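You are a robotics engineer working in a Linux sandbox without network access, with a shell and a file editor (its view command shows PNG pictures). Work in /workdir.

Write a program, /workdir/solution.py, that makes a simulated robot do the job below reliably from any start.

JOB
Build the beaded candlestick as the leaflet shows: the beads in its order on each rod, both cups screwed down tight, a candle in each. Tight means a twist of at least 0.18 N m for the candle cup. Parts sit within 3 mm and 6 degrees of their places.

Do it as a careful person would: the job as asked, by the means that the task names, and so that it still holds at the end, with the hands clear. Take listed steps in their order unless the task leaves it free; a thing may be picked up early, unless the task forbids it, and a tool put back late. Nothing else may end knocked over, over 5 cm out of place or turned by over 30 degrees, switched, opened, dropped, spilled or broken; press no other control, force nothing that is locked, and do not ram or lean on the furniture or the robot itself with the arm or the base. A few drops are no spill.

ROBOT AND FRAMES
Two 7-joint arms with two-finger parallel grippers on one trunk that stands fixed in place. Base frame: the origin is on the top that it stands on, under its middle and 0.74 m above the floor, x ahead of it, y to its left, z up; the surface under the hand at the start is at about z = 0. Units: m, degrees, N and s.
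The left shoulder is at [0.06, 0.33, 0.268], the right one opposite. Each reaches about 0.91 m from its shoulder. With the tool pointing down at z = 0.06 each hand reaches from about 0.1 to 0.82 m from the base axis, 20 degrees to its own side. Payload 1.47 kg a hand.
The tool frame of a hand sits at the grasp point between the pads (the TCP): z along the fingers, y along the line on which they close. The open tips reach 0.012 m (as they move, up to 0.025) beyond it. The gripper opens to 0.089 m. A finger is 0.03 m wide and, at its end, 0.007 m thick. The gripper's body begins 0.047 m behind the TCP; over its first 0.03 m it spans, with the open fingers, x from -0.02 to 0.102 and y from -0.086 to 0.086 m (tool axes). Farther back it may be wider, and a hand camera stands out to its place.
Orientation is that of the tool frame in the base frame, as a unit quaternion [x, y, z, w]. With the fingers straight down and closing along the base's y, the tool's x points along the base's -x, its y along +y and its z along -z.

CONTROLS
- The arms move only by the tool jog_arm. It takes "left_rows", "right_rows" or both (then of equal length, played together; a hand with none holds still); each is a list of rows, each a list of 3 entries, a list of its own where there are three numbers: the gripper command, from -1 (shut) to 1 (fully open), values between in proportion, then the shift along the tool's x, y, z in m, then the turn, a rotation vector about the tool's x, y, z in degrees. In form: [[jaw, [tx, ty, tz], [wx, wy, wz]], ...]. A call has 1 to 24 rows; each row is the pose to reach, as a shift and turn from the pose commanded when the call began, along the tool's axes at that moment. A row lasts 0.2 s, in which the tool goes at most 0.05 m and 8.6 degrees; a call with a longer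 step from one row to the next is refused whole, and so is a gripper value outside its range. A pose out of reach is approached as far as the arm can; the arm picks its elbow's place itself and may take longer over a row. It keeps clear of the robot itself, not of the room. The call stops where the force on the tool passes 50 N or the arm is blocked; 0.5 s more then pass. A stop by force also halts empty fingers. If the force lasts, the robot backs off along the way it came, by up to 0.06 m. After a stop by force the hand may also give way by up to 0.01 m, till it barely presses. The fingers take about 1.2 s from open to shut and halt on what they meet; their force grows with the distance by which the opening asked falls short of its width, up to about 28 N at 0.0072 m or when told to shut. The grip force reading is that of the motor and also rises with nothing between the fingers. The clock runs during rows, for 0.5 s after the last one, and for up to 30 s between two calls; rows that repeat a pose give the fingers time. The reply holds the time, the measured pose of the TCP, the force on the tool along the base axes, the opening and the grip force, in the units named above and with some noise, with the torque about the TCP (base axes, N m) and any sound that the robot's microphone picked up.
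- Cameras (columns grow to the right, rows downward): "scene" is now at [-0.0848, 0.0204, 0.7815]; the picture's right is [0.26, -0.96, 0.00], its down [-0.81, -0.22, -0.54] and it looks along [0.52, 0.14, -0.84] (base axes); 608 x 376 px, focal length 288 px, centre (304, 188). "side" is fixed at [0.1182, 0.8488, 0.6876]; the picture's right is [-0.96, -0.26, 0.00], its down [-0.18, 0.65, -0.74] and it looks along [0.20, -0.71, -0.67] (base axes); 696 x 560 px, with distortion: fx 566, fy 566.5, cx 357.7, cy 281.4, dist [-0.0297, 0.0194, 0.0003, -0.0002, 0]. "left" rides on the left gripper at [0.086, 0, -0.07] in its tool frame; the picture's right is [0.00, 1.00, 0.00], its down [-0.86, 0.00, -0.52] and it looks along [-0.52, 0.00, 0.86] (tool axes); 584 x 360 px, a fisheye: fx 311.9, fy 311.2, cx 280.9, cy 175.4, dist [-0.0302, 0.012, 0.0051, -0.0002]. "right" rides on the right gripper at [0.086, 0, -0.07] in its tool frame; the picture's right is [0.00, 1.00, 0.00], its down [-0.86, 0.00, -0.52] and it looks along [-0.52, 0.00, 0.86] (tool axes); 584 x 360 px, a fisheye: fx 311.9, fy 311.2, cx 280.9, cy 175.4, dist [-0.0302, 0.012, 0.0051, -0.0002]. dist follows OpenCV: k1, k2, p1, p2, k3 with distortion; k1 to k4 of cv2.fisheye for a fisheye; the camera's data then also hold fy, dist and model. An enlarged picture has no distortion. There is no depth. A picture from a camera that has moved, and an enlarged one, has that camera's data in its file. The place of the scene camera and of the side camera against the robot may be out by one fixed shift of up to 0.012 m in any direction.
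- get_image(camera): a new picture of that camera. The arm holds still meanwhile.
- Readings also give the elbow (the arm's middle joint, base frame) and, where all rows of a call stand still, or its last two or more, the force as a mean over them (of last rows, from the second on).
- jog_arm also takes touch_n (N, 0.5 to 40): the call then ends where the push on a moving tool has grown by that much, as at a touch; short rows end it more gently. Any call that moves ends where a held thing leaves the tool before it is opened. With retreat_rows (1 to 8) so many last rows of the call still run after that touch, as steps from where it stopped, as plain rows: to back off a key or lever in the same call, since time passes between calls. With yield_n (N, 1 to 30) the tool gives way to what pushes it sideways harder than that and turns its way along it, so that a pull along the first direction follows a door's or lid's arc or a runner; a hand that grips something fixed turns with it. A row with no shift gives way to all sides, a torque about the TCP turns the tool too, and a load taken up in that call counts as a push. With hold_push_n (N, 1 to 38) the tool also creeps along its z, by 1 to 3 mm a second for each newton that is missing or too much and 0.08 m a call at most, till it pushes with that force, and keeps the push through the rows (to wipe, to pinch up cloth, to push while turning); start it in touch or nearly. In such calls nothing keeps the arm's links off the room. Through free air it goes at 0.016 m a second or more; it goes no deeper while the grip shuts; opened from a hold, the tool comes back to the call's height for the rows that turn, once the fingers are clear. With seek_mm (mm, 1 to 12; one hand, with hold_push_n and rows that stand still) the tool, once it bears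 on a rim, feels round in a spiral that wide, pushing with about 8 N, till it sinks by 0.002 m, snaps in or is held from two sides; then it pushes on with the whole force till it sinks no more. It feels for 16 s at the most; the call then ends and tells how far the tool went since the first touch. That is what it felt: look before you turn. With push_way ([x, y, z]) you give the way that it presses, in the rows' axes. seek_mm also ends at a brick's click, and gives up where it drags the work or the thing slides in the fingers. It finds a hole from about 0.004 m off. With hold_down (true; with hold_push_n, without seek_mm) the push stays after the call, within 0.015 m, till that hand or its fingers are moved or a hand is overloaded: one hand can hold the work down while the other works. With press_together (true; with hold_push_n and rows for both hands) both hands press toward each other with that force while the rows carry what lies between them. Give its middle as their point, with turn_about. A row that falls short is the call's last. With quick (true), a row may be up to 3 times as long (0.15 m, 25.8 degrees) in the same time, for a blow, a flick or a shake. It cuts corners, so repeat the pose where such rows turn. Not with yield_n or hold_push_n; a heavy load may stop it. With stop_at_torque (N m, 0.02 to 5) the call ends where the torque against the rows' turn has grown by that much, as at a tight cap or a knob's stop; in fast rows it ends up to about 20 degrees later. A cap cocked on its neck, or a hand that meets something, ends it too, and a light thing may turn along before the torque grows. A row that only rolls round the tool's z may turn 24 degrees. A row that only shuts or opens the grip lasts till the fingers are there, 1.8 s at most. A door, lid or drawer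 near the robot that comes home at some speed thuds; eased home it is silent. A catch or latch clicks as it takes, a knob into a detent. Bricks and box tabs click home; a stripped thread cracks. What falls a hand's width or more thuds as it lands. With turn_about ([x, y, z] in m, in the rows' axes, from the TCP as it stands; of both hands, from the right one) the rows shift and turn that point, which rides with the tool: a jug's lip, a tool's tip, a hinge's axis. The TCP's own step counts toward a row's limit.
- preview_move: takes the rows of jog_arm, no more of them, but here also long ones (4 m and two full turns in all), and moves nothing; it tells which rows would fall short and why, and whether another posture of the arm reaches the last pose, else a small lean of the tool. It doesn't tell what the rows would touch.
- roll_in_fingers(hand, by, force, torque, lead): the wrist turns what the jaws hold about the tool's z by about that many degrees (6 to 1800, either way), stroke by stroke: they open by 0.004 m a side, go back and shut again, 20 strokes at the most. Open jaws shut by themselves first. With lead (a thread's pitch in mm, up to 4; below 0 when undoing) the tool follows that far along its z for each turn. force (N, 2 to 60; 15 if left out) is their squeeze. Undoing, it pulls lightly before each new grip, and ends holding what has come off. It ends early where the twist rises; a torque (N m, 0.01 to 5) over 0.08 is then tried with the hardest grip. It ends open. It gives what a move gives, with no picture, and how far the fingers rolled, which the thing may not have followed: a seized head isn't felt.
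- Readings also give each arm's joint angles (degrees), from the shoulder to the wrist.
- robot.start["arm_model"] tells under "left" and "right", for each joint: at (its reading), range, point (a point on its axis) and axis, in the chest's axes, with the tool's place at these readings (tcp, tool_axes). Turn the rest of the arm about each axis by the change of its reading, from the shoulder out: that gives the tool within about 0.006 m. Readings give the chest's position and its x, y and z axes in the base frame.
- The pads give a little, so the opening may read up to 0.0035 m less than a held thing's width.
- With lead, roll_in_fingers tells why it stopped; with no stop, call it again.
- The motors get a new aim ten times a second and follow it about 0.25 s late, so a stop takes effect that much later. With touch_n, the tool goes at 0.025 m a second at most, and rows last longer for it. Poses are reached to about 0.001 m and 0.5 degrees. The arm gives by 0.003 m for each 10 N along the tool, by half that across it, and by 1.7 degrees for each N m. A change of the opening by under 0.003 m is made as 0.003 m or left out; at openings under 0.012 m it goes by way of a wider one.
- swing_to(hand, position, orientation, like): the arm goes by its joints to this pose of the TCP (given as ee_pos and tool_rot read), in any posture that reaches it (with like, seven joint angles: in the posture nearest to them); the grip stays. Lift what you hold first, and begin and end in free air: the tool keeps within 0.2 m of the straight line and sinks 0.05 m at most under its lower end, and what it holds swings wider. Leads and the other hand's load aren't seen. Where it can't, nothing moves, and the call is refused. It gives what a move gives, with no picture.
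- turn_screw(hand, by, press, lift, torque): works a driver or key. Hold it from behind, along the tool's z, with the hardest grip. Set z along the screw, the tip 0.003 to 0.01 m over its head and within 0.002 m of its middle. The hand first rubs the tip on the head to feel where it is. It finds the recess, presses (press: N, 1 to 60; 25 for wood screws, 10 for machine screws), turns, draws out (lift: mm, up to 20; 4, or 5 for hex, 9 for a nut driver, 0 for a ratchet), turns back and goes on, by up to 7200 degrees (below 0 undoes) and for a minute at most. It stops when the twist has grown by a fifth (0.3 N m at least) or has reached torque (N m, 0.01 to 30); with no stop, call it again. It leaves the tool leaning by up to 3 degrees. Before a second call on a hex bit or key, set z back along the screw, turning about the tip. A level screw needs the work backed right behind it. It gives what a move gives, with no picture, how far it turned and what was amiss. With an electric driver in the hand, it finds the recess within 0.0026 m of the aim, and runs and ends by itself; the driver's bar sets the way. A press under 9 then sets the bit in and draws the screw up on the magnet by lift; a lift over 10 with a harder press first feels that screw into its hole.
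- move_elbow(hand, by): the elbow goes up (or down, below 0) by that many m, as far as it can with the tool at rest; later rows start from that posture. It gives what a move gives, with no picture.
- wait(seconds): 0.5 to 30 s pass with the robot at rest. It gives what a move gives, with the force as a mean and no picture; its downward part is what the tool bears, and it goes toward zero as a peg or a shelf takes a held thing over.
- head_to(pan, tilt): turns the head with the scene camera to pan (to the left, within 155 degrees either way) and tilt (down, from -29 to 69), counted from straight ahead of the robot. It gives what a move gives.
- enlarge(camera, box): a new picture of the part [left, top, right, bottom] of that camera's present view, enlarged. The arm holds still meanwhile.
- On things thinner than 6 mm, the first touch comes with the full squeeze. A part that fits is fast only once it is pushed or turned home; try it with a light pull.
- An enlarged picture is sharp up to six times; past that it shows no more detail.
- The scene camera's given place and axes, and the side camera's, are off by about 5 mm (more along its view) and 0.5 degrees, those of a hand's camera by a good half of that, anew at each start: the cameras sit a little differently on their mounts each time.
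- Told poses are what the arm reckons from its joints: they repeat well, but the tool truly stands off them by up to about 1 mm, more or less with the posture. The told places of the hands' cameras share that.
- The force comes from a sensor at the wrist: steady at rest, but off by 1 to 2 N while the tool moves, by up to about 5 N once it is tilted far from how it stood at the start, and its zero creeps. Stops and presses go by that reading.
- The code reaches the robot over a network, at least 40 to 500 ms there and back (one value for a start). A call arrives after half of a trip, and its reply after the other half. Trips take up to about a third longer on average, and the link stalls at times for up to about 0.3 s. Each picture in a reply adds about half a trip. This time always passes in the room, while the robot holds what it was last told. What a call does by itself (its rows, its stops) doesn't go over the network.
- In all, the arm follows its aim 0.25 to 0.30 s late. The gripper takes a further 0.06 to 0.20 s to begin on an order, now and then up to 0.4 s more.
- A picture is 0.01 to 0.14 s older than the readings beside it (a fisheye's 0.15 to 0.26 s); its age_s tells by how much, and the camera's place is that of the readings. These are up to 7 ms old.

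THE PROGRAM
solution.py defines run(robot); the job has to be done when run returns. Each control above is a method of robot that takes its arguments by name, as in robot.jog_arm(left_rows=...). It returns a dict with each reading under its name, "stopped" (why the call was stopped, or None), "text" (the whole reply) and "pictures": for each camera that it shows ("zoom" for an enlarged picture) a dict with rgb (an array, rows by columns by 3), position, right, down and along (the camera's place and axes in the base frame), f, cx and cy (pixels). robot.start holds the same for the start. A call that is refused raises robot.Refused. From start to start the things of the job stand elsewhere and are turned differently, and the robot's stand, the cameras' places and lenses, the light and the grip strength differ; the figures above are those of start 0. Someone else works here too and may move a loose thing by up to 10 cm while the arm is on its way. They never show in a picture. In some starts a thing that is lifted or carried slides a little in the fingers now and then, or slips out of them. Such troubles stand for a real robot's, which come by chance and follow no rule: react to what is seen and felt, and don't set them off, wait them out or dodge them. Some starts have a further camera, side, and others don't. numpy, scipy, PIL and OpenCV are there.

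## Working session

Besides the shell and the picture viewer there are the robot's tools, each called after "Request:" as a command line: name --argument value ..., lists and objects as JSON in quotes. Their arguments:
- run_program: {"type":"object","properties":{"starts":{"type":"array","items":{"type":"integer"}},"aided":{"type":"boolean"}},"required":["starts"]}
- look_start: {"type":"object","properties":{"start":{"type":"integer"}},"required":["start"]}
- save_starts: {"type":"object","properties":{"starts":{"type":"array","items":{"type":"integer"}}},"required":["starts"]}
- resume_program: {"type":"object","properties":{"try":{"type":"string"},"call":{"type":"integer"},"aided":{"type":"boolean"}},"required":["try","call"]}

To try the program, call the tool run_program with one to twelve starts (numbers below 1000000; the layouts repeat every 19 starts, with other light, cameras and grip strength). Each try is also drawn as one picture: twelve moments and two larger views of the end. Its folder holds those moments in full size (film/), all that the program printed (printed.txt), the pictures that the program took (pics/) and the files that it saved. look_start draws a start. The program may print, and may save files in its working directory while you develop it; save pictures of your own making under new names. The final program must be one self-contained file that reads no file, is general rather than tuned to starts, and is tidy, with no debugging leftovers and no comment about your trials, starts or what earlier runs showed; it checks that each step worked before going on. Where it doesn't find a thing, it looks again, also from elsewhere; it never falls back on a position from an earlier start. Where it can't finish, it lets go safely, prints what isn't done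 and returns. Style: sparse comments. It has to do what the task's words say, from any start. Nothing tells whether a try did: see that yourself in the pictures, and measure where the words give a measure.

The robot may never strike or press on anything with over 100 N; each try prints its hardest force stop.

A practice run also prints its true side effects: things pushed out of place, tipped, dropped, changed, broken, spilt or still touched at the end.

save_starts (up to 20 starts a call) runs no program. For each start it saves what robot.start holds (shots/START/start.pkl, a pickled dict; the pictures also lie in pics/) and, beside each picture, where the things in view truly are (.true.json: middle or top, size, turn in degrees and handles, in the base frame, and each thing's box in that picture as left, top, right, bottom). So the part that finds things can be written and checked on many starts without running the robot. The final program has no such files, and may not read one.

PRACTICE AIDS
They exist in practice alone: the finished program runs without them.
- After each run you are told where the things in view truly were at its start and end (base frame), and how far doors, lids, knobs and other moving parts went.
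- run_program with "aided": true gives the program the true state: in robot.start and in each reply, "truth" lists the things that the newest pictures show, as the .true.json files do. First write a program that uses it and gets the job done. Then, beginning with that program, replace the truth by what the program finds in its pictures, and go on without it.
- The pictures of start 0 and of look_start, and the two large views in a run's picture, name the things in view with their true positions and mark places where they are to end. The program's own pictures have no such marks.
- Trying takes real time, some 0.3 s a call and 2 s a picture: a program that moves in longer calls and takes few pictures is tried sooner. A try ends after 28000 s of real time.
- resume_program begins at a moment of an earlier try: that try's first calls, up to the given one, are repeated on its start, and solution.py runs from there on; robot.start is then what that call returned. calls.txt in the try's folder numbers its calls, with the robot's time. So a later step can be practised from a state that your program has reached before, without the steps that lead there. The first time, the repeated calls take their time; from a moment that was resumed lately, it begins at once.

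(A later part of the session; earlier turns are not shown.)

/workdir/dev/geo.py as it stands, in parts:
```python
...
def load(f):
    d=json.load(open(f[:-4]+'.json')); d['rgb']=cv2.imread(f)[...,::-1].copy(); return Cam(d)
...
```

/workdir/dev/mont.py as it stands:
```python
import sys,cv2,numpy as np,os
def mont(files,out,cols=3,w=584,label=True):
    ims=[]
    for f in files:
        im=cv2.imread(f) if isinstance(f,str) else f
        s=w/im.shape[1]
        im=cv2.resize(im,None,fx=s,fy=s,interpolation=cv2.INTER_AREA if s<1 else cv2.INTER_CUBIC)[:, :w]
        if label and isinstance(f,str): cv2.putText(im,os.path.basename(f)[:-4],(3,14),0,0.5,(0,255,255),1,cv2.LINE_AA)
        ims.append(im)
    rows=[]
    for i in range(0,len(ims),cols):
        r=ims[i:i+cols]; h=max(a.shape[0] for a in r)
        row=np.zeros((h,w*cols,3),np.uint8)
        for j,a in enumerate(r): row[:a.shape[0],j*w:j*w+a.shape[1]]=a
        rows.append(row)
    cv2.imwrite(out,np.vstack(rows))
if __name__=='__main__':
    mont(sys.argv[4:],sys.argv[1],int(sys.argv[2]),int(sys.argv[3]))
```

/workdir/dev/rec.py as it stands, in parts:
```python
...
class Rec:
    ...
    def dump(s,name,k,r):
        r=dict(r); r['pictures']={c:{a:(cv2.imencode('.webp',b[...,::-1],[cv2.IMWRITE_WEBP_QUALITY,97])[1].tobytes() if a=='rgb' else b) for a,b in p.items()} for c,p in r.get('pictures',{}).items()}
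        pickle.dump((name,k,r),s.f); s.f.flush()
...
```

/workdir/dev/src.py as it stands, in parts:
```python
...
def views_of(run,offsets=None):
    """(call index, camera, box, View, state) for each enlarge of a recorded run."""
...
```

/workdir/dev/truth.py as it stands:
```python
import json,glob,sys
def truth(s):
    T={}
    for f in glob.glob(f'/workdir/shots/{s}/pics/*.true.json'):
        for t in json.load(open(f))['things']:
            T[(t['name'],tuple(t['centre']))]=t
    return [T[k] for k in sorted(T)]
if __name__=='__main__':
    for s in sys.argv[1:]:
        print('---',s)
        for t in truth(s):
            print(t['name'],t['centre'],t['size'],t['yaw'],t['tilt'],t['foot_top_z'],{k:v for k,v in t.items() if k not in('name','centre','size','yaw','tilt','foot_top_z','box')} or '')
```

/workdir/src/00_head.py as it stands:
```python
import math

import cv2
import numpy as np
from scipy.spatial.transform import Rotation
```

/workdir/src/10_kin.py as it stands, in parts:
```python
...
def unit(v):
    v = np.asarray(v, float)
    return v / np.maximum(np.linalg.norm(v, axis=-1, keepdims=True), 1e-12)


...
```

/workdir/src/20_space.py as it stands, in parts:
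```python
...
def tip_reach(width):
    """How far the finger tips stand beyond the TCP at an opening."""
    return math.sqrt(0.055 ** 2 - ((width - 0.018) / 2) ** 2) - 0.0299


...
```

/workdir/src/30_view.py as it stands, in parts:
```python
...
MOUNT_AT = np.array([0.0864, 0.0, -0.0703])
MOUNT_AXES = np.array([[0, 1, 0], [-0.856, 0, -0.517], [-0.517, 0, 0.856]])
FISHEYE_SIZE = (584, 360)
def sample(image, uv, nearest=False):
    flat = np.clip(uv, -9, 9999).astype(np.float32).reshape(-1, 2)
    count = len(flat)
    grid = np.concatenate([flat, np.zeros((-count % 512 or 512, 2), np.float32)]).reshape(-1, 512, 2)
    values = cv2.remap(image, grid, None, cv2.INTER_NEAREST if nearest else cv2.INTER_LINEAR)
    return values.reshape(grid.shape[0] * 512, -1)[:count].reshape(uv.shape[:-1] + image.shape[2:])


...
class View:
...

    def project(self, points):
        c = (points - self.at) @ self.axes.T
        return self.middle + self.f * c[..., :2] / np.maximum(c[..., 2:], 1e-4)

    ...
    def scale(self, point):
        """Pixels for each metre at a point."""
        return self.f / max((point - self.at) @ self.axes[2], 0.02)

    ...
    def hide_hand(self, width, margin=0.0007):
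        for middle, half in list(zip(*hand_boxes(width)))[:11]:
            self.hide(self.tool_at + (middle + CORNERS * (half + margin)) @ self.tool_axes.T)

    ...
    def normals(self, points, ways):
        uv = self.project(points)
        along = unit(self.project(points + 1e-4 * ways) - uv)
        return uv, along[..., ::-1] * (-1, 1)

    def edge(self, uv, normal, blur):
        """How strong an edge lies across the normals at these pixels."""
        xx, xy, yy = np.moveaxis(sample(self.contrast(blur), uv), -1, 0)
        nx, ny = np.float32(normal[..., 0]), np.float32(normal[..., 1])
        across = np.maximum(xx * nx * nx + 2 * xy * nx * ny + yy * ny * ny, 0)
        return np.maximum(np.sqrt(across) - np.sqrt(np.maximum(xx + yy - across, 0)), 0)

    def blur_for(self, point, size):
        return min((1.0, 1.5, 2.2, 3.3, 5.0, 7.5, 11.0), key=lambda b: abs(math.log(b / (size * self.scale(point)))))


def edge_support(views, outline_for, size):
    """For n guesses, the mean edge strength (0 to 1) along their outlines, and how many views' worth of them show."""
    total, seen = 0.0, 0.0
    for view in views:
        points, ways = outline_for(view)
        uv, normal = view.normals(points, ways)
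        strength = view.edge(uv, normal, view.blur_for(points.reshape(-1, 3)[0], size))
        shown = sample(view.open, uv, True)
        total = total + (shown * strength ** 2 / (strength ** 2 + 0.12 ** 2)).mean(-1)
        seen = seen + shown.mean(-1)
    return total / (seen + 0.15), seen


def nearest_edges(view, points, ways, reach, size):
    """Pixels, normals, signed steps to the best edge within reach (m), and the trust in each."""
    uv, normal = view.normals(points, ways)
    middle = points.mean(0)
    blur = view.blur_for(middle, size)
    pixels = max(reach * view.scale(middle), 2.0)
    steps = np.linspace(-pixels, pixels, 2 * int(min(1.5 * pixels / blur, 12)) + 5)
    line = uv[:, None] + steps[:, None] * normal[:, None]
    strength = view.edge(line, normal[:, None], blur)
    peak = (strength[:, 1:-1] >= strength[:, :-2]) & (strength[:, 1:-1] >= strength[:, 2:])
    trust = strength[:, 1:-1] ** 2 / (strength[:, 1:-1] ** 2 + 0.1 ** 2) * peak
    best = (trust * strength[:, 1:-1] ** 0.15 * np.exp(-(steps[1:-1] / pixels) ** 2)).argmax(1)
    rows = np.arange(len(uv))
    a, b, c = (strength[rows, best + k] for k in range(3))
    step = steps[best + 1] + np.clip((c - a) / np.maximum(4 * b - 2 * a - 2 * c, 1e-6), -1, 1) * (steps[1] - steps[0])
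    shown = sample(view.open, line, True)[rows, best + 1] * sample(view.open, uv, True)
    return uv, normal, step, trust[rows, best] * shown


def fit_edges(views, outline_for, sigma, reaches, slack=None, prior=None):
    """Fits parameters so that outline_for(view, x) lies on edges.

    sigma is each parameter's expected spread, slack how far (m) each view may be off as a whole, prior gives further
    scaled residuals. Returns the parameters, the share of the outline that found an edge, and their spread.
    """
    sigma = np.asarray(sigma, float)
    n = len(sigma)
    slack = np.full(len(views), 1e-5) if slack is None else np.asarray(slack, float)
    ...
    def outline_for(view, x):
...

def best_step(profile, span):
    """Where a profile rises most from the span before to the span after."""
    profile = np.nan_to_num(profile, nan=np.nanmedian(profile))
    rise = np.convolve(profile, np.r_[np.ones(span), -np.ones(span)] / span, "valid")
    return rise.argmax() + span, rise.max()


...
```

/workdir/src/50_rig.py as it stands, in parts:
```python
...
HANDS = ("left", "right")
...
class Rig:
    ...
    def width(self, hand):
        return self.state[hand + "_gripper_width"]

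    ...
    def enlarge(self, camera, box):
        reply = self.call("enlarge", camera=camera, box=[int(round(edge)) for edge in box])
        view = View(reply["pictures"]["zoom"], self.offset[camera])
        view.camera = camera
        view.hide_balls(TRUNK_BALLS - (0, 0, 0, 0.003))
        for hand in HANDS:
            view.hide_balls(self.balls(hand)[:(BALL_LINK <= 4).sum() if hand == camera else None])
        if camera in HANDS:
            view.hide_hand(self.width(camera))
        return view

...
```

View /workdir/view/m1.png

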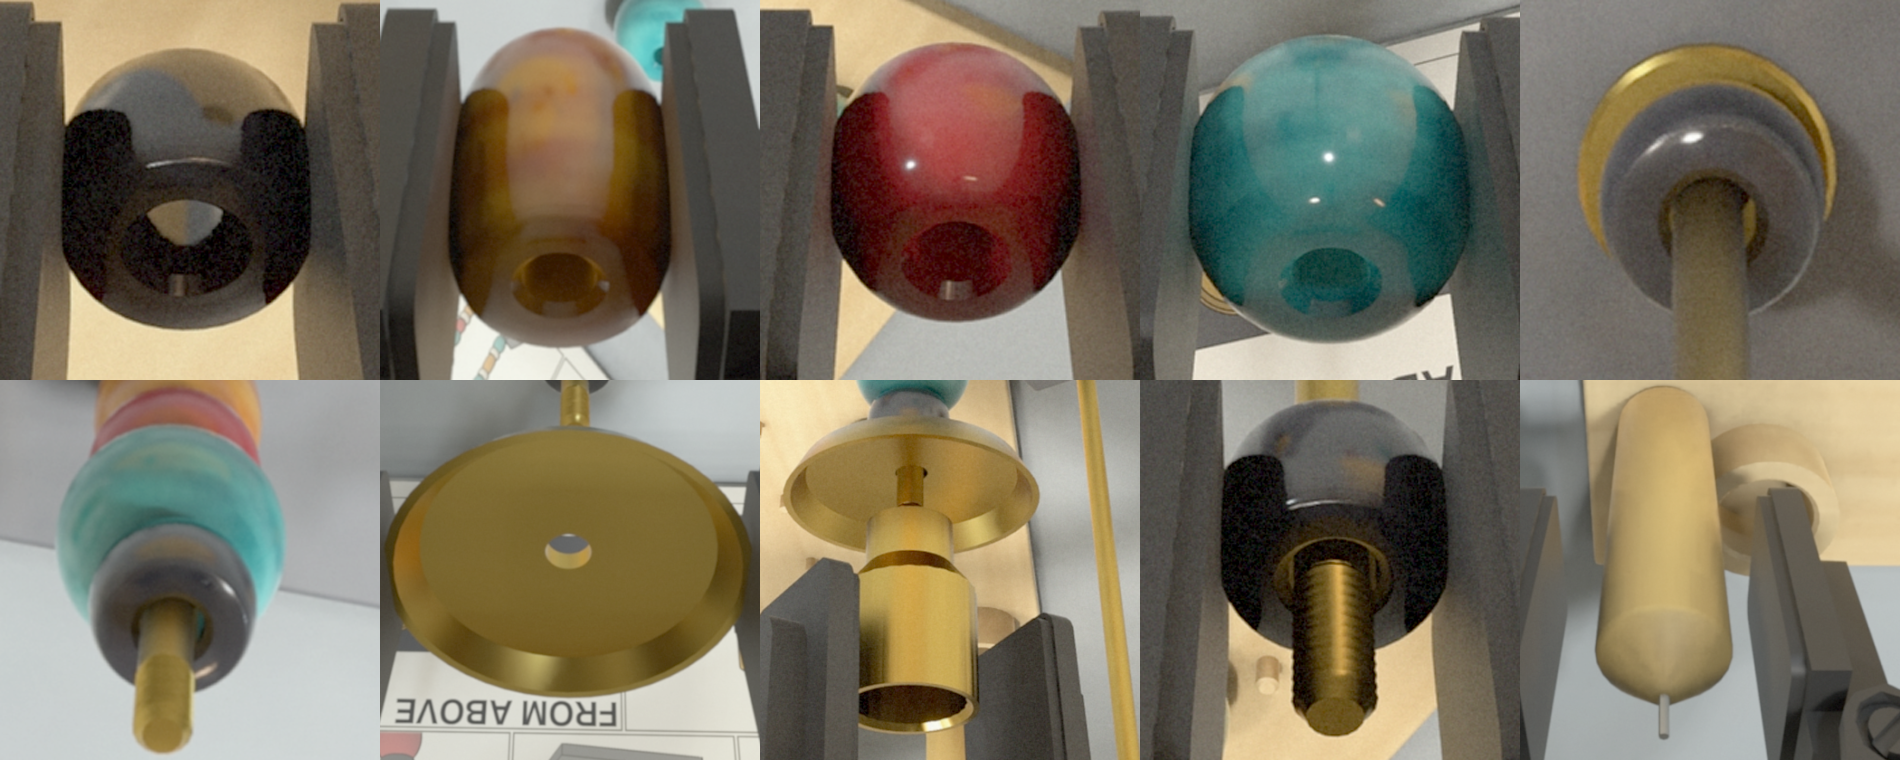

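```bash
cd /workdir; python3 - <<'EOF'
s=open('src/30_view.py').read()
a=s.index("def edge_support("); b=s.index("def best_step(")
new='''def edge_support(views, outline_for, size):
    """For n guesses, the mean edge strength (0 to 1) along their outlines, and how many views' worth of them show."""
    total, seen = 0.0, 0.0
    for view in views:
        points, ways = outline_for(view)
        uv, normal = view.normals(points, ways)
        strength = view.edge(uv, normal, view.blur_for(points.reshape(-1, 3)[0], size))
        shown = sample(view.open, uv, True)
        total = total + (shown * strength ** 2 / (strength ** 2 + 0.12 ** 2)).mean(-1)
        seen = seen + shown.mean(-1)
    return total / (seen + 0.15), seen


def nearest_edges(view, points, ways, reach):
    """Pixels, normals, signed steps to the best edge within reach (m), and the trust in each."""
    uv, normal = view.normals(points, ways)
    middle = points.mean(0)
    blur = view.blur_for(middle, reach / 4)
    pixels = max(reach * view.scale(middle), 2.0)
    steps = np.linspace(-pixels, pixels, 2 * int(min(1.5 * pixels / blur, 12)) + 5)
    line = uv[:, None] + steps[:, None] * normal[:, None]
    strength = view.edge(line, normal[:, None], blur)
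    peak = (strength[:, 1:-1] >= strength[:, :-2]) & (strength[:, 1:-1] >= strength[:, 2:])
    trust = strength[:, 1:-1] ** 2 / (strength[:, 1:-1] ** 2 + 0.1 ** 2) * peak
    best = (trust * strength[:, 1:-1] ** 0.15 * np.exp(-(steps[1:-1] / pixels) ** 2)).argmax(1)
    rows = np.arange(len(uv))
    a, b, c = (strength[rows, best + k] for k in range(3))
    step = steps[best + 1] + np.clip((c - a) / np.maximum(4 * b - 2 * a - 2 * c, 1e-6), -1, 1) * (steps[1] - steps[0])
    shown = sample(view.open, line, True)[rows, best + 1] * sample(view.open, uv, True)
    return uv, normal, step, trust[rows, best] * shown


class Fit:
    """The pose near at, R in which outline_for(view, at, R) lies on the views' edges.

    spread is the expected error of the shift (m) and turn (radians) along frame's axes, slack how far each view may
    be off as a whole, and reaches how far each round looks for edges. share is how much of the outline found one.
    """

    def __init__(self, views, outline_for, at, R, spread, reaches, slack=1e-5, frame=np.eye(3)):
        spread = np.r_[spread, np.repeat(np.broadcast_to(slack, len(views)), 2)]
        x = np.zeros(len(spread))
        self.at, self.R = at, R
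        for reach in reaches:
            rows, misses, trusts, seen = [], [], [], 0
            for k, view in enumerate(views):
                points, ways = outline_for(view, self.at, self.R)
                lever, points = points - self.at, points + x[6 + 2 * k:8 + 2 * k] @ view.axes[:2]
                uv, normal, step, trust = nearest_edges(view, points, ways, reach)
                depth = np.maximum((points - view.at) @ view.axes[2], 0.02)[:, None]
                across = normal @ view.axes[:2]
                across = across - view.axes[2] * (across * (points - view.at)).sum(1)[:, None] / depth
                row = np.zeros((len(uv), len(x)))
                row[:, :6] = np.hstack([across @ frame, np.cross(lever, across) @ frame])
                row[:, 6 + 2 * k:8 + 2 * k] = across @ view.axes[:2].T
                noise = np.maximum(reach / 2.5, 0.7 * depth / view.f)
                rows.append(row / noise)
                misses.append(step * (depth / noise)[:, 0] / view.f)
                trusts.append(trust)
                seen += sample(view.open, uv, True).sum()
            A, miss, trust = np.vstack(rows), np.concatenate(misses), np.concatenate(trusts)
            weight = trust / (1 + miss ** 2)
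            for _ in range(4):
                H = A.T @ (A * weight[:, None]) + np.diag(spread ** -2.0)
                change = np.linalg.solve(H, A.T @ (weight * miss) - x / spread ** 2)
                weight = trust / (1 + (miss - A @ change) ** 2) ** 2
            x = x + change
            self.at, self.R = at + frame @ x[:3], Rotation.from_rotvec(frame @ x[3:6]).as_matrix() @ R
        self.share = (trust * (np.abs(miss - A @ change) < 1.3)).sum() / (seen + 10)
        self.error = np.sqrt(np.diag(np.linalg.inv(H))[:6])


def segments(ends, spacing):
    """Points along line segments, and the segments' directions."""
    counts = [int(np.linalg.norm(b - a) / spacing) + 2 for a, b in ends]
    return (np.vstack([np.linspace(a, b, n) for (a, b), n in zip(ends, counts)]),
            np.repeat(unit(ends[:, 1] - ends[:, 0]), counts, 0))


def finger_outline(width):
    """Edges of both fingers that stand out against the table, in the tool's frame."""
    edges = 0.001 * np.array([
        [(-11, 0, -1.05), (10, 0, -1.05)], [(-14.7, 0, -5), (-14.7, 0, -34)], [(13.8, 3, 0.15), (13.8, 6, 0.15)],
        [(15.77, 6.92, -3), (15.77, 6.92, -9)], [(7.8, 13.86, -13), (7.8, 13.86, -26)],
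    ]) + (0, width / 2, tip_reach(width))
    return segments(np.vstack([edges, edges * (1, -1, 1)]), 0.0012)


def mount_error(views):
    """How a hand's camera truly sits on its mount, from pictures of the fingers; and the share of edges found."""
    views = [view.in_hand(hide=False) for view in views]
    shifts = np.mgrid[-0.007:0.0071:0.0007, -0.007:0.0071:0.0007, -0.012:0.0121:0.002].reshape(3, -1).T @ MOUNT_AXES

    def placed(view, at, R):
        points, ways = finger_outline(view.width)
        return at + (points - MOUNT_AT) @ R.T, ways @ R.T

    support, _ = edge_support(views, lambda view: placed(view, MOUNT_AT + shifts[:, None], np.eye(3)), 0.0005)
    fit = Fit(views, placed, MOUNT_AT + shifts[support.argmax()], np.eye(3), [0.003] * 3 + [0.004] * 3,
              (0.0015, 0.001, 0.0006, 0.0004, 0.0003))
    turn = Rotation.from_matrix(fit.R.T).as_rotvec()
    return np.r_[MOUNT_AXES @ fit.R.T @ (MOUNT_AT - fit.at), MOUNT_AXES @ turn], fit.share


'''
s=s[:a]+new+s[b:]
s=s.replace('''    def project(self, points):''','''    def in_hand(self, hide=True):
        """The same picture with its camera placed in the tool's frame."""
        view = copy.copy(self)
        view.at, view.axes = (self.at - self.tool_at) @ self.tool_axes, self.axes @ self.tool_axes
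        view.open = self.open if hide else np.ones_like(self.open)
        return view

    def project(self, points):''')
s=s.replace("MOUNT_AXES = np.array([[0, 1, 0], [-0.856, 0, -0.517], [-0.517, 0, 0.856]])","MOUNT_AXES = unit([[0, 1, 0], [-0.856, 0, -0.517], [-0.517, 0, 0.856]])")
open('src/30_view.py','w').write(s)
s=open('src/50_rig.py').read()
s=s.replace("            view.hide_hand(self.width(camera))\n","            view.width = self.width(camera)\n            view.hide_hand(view.width)\n")
open('src/50_rig.py','w').write(s)
open('src/00_head.py','w').write("import copy\nimport math\n\nimport cv2\nimport numpy as np\nfrom scipy.spatial.transform import Rotation\n\n")
EOF
cat > src/40_shapes.py <<'EOF'


# ---------------------------------------------------------------- shapes

def frame_on(axis):
    """Axes whose z is the given one."""
    x = unit(np.cross(axis, (0.31, 0.95, 0.07)))
    return np.stack([x, np.cross(axis, x), axis], -1)


def circles(rings, count):
    """Points round the z axis for each (radius, height), and their directions."""
    angle = (np.arange(count) + 0.5) * 2 * np.pi / count
    r, z = np.reshape(rings, (-1, 2)).T[:, :, None]
    c, s = np.cos(angle) + 0 * r, np.sin(angle) + 0 * r
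    return np.stack([r * c, r * s, z + 0 * c], -1).reshape(-1, 3), np.stack([-s, c, 0 * c], -1).reshape(-1, 3)


class Shape:
    """A turned thing. Each list holds (radius, height) in mm from its middle: the outer wall as convex pieces
    from the bottom up, the inner wall from the top down, and the edges that show as rings."""

    POINTS = 64

    def __init__(self, pieces, inner, rims):
        self.pieces = [0.001 * np.array(piece, float) for piece in pieces]
        self.rims = 0.001 * np.array(rims, float)
        self.outer = np.vstack(self.pieces)
        self.radius, (self.bottom, self.top) = self.outer[:, 0].max(), self.outer[[0, -1], 1]
        self.size = np.linalg.norm(self.outer, axis=1).max()
        self.solid = np.zeros((1200, 300), np.uint8)
        profile = np.vstack([self.outer, 0.001 * np.array(inner, float)])
        cv2.fillPoly(self.solid, [np.round(self.cell(*profile.T)).astype(np.int32)], 1)
        self.solid = cv2.erode(self.solid, np.ones((3, 3), np.uint8))
        self.tables, self.hull = {}, circles(self.outer, 16)[0]

    @staticmethod
    def cell(r, z):
        return np.stack([r * 1e4, z * 1e4 + 600], -1)

    def seen_from(self, eye):
        """Evenly spread points and directions of the edges that show from a place, and their whole length."""
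        sight = frame_on(unit(eye))

        def flat(points):
            c = (points - eye) @ sight
            return c[:, :2] * np.linalg.norm(eye) / -c[:, 2:]

        points, ways = [], []
        for piece in self.pieces:
            cloud = circles(piece, 72)[0]
            loop = cloud[cv2.convexHull(np.float32(flat(cloud)), returnPoints=False).ravel()]
            loop = np.vstack([loop, loop[:1]])
            run = np.r_[0, np.cumsum(np.linalg.norm(np.diff(flat(loop), axis=0), axis=1))]
            line = np.stack([np.interp(np.arange(0, run[-1], 0.0007), run, v) for v in loop.T], 1)
            points.append(line)
            ways.append(unit(np.roll(line, -1, 0) - np.roll(line, 1, 0)))
        for rim in self.rims:
            ring, way = circles(rim, int(rim[0] * 2 * np.pi / 0.0007) + 4)
            apart = np.linalg.norm(flat(ring)[:, None] - flat(np.vstack(points)), axis=2).min(1) > 0.0007
            points.append(ring[apart])
            ways.append(way[apart])
        points, ways = np.vstack(points), np.vstack(ways)
        ray = points[:, None] + unit(eye - points)[:, None] * np.geomspace(0.0006, 2 * self.size, 30)[:, None]
        shown = ~sample(self.solid, self.cell(np.hypot(ray[..., 0], ray[..., 1]), ray[..., 2]), True).any(1)
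        points, ways = points[shown], ways[shown]
        run = np.cumsum(np.linalg.norm(flat(points + 0.0007 * ways) - flat(points), axis=1))
        pick = np.searchsorted(run, (np.arange(self.POINTS) + 0.5) * run[-1] / self.POINTS)
        return points[pick], ways[pick], run[-1]

    def edges(self, view, at, axis):
        """Points, directions and whole length of the edges in a view, for one or many poses."""
        sight = view.at - at
        distance = min((0.12, 0.2, 0.4), key=lambda d: abs(d - np.linalg.norm(sight.reshape(-1, 3)[0])))
        if distance not in self.tables:
            table = [self.seen_from(distance * np.array([math.sin(e), 0, math.cos(e)]))
                     for e in np.radians(np.arange(1.5, 180, 3))]
            self.tables[distance] = [np.array(column) for column in zip(*table)]
        row = np.degrees(np.arccos(np.clip((unit(sight) * axis).sum(-1), -1, 1))) // 3
        y = unit(np.cross(axis, sight + 1e-7))
        R = np.stack(np.broadcast_arrays(np.cross(y, axis), y, axis), -2)
        points, ways, length = (column[np.minimum(row, 59).astype(int)] for column in self.tables[distance])
        return at[..., None, :] + points @ R, ways @ R, length

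    def outline(self, view, at, R):
        return self.edges(view, at, R[:, 2])[:2]

    def depth_below(self, axis):
        """How far the lowest point lies under the middle."""
        up = axis[..., 2:]
        return (self.outer[:, 0] * np.sqrt(np.maximum(1 - up ** 2, 0)) - self.outer[:, 1] * up).max(-1)

    def balls(self, at, axis):
        """Small balls that cover the outer wall and the ends."""
        wall = np.vstack([(0, self.bottom), self.outer, (0, self.top)])
        run = np.r_[0, np.cumsum(np.linalg.norm(np.diff(wall, axis=0), axis=1))]
        rings = np.stack([np.interp(np.arange(0.002, run[-1], 0.004), run, v) for v in wall.T], 1)
        points = np.vstack([circles(ring, int(ring[0] * 2 * np.pi / 0.005) + 1)[0] for ring in rings])
        return np.column_stack([at + points @ frame_on(axis).T, np.full(len(points), 0.0005)])


def bead(radius, height, end, power, hole=4.0):
    t = np.linspace(-1, 1, 15)
    rims = [(hole, height / 2), (hole, -height / 2)]
    return Shape([np.stack([radius - (radius - end) * np.abs(t) ** power, t * height / 2], 1)], rims, rims)
EOF
cat > dev/t.py <<'EOF'
from src import *
O=pickle.load(open('dev/offs015.pkl','rb')); out={}
for s in range(10):
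    V=views_of(f'015_start{s}')
    for j,h in enumerate(HANDS):
        vs=[v for v in V if v.camera==h][:3]; t=time.time()
        o,sh=mount_error(vs); o2,_=mount_error(vs[:2]); out[s,h]=o
        print(s,h,np.round(o*1e3,2),np.round((o-O[2*s+j][:6])*1e3,2),np.round((o2-o)*1e3,2),round(sh,2),round(time.time()-t,1))
pickle.dump(out,open('dev/offs.pkl','wb'))
EOF
python3 dev/t.py
```

```text
0 left [-2.39  1.86  5.08 -4.86  1.36 -2.78] [ 0.73  1.41  1.85 -0.96 -1.32 -1.09] [-0.05  0.36 -0.18  3.94  0.33 -0.21] 0.91 0.7
0 right [ 0.97  1.4   1.35  0.47 -3.75 -1.07] [-0.59 -0.09  1.48  3.53  2.54 -2.64] [-0.06  0.08 -0.05  0.96  0.41 -0.13] 0.92 0.7
1 left [ 3.01  0.84 -6.38 -0.71  4.22  3.28] [ 0.9   0.01  1.54  2.61 -0.78  2.07] [ 0.1  -0.15  0.14 -1.38 -0.6   0.51] 0.93 0.7
1 right [ 0.03  0.37 -6.49 -5.54  4.97  0.67] [ 0.56  0.45  1.12  0.79  0.76 -0.37] [ 0.22  0.16 -0.04  1.73 -1.42  0.67] 0.93 0.8
2 left [ 0.89 -0.2  -1.06 -4.95  0.03 -0.96] [-1.26  0.4   1.91 -2.06  2.27 -1.35] [ 0.02  0.38 -0.22  4.21 -0.14  0.06] 0.93 0.7
2 right [-0.84 -1.14  3.2   2.6   5.16 -0.69] [ 0.33  0.51  1.25  2.52  0.67 -0.29] [ 0.16 -0.    0.02  0.12 -1.05  0.61] 0.92 0.7
3 left [ 2.4  -1.01 -0.73  0.17  2.07 -2.4 ] [ 0.9  -0.42  1.78 -0.4  -3.37  3.13] [-0.2   0.24 -0.15  2.52  1.31 -0.6 ] 0.66 0.7
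3 right [ 1.08 -1.22  4.51 -1.12  1.42 -4.23] [-0.19  0.97  1.37 -0.72 -1.99  1.77] [ 0.34  0.22 -0.13  2.43 -2.35  0.94] 0.67 0.6
4 left [ 1.42  3.4   0.25  0.14  1.32 -0.09] [ 1.31 -0.32  1.62  1.4  -3.69 -0.23] [ 0.09  0.03  0.01  0.33 -0.67  0.12] 0.93 0.7
4 right [-0.05 -1.22  3.75 -6.31 -1.42  2.46] [-0.56  0.5   1.23 -1.78  1.89 -0.65] [-0.05  0.25 -0.13  2.85  0.42 -0.01] 0.93 0.7
5 left [-2.52 -2.28 -2.86 -0.31  2.82  3.08] [0.42 0.54 1.78 0.41 0.62 1.18] [ 0.03  0.01  0.04  0.34 -0.21  0.07] 0.94 0.9
5 right [ 1.24 -0.94  5.86 -1.75 -5.28  4.86] [-1.24 -0.11  1.51 -1.71  4.18 -3.76] [-0.21 -0.02  0.04 -0.14  1.51 -0.67] 0.94 0.8
6 left [-1.99  2.35  2.3  -0.92 -1.59 -6.82] [-0.25  1.21  1.82  1.05  0.18  1.31] [-0.01  0.24 -0.13  2.6   0.11  0.06] 0.94 0.9
6 right [-0.71  2.19 -0.77 -2.98  6.4   1.86] [ 0.52  0.4   1.17  0.56 -1.47  1.17] [ 0.17  0.    0.04  0.12 -1.08  0.56] 0.92 0.9
7 left [ 0.58  2.12  3.39 -4.84  7.58  2.53] [-0.56  1.32  2.04 -0.54 -0.98 -1.81] [ 0.31  0.26 -0.15  2.91 -2.15  0.81] 0.9 0.8
7 right [-0.29 -0.56 -0.75  2.45  4.91  1.44] [-0.07  0.94  1.78  0.61 -3.21  0.08] [ 0.25  0.16 -0.11  1.74 -1.63  0.84] 0.93 0.8
8 left [-1.46 -2.26  3.25  0.33  3.59  3.49] [ 0.44 -0.02  1.5   1.8   0.05 -1.03] [ 0.2  -0.15  0.11 -1.57 -1.37  0.69] 0.89 0.8
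8 right [-1.02  1.5   4.47 -6.96 -1.92  4.29] [-0.12  0.48  1.72 -2.01 -1.7   1.24] [-0.42  0.4  -0.21  4.52  2.88 -1.23] 0.8 0.8
9 left [ 0.23 -1.19  3.11 -1.11  3.32 -1.26] [ 0.73 -0.24  1.82 -0.8   2.03 -0.25] [ 0.19  0.2  -0.12  2.28 -1.26  0.63] 0.93 0.7
9 right [-1.14 -0.38  3.29 -0.47  5.87  1.56] [-0.32  0.94  1.57  0.44 -1.74 -1.06] [ 0.16  0.04 -0.01  0.54 -1.06  0.5 ] 0.92 0.8
```

```bash
cd /workdir; ls; wc -l src/*.py dev/*.py; cat dev/build.sh
```

```text
dev
pics
runs
shots
solution.py
src
start0
view
    7 src/00_head.py
   76 src/10_kin.py
  273 src/20_space.py
  250 src/30_view.py
  105 src/40_shapes.py
  122 src/50_rig.py
   28 dev/common.py
   30 dev/e.py
   33 dev/e_stack.py
   30 dev/e_survey.py
   66 dev/fing.py
   28 dev/geo.py
   18 dev/mont.py
   27 dev/rec.py
   13 dev/sheet.py
   33 dev/src.py
    9 dev/t.py
   12 dev/truth.py
   57 dev/xlib.py
 1217 total
#!/bin/bash
cd /workdir; cat src/*.py dev/rec.py dev/common.py ${1:-dev/e.py} > solution.py; python3 -c "import ast;ast.parse(open('solution.py').read())"
```

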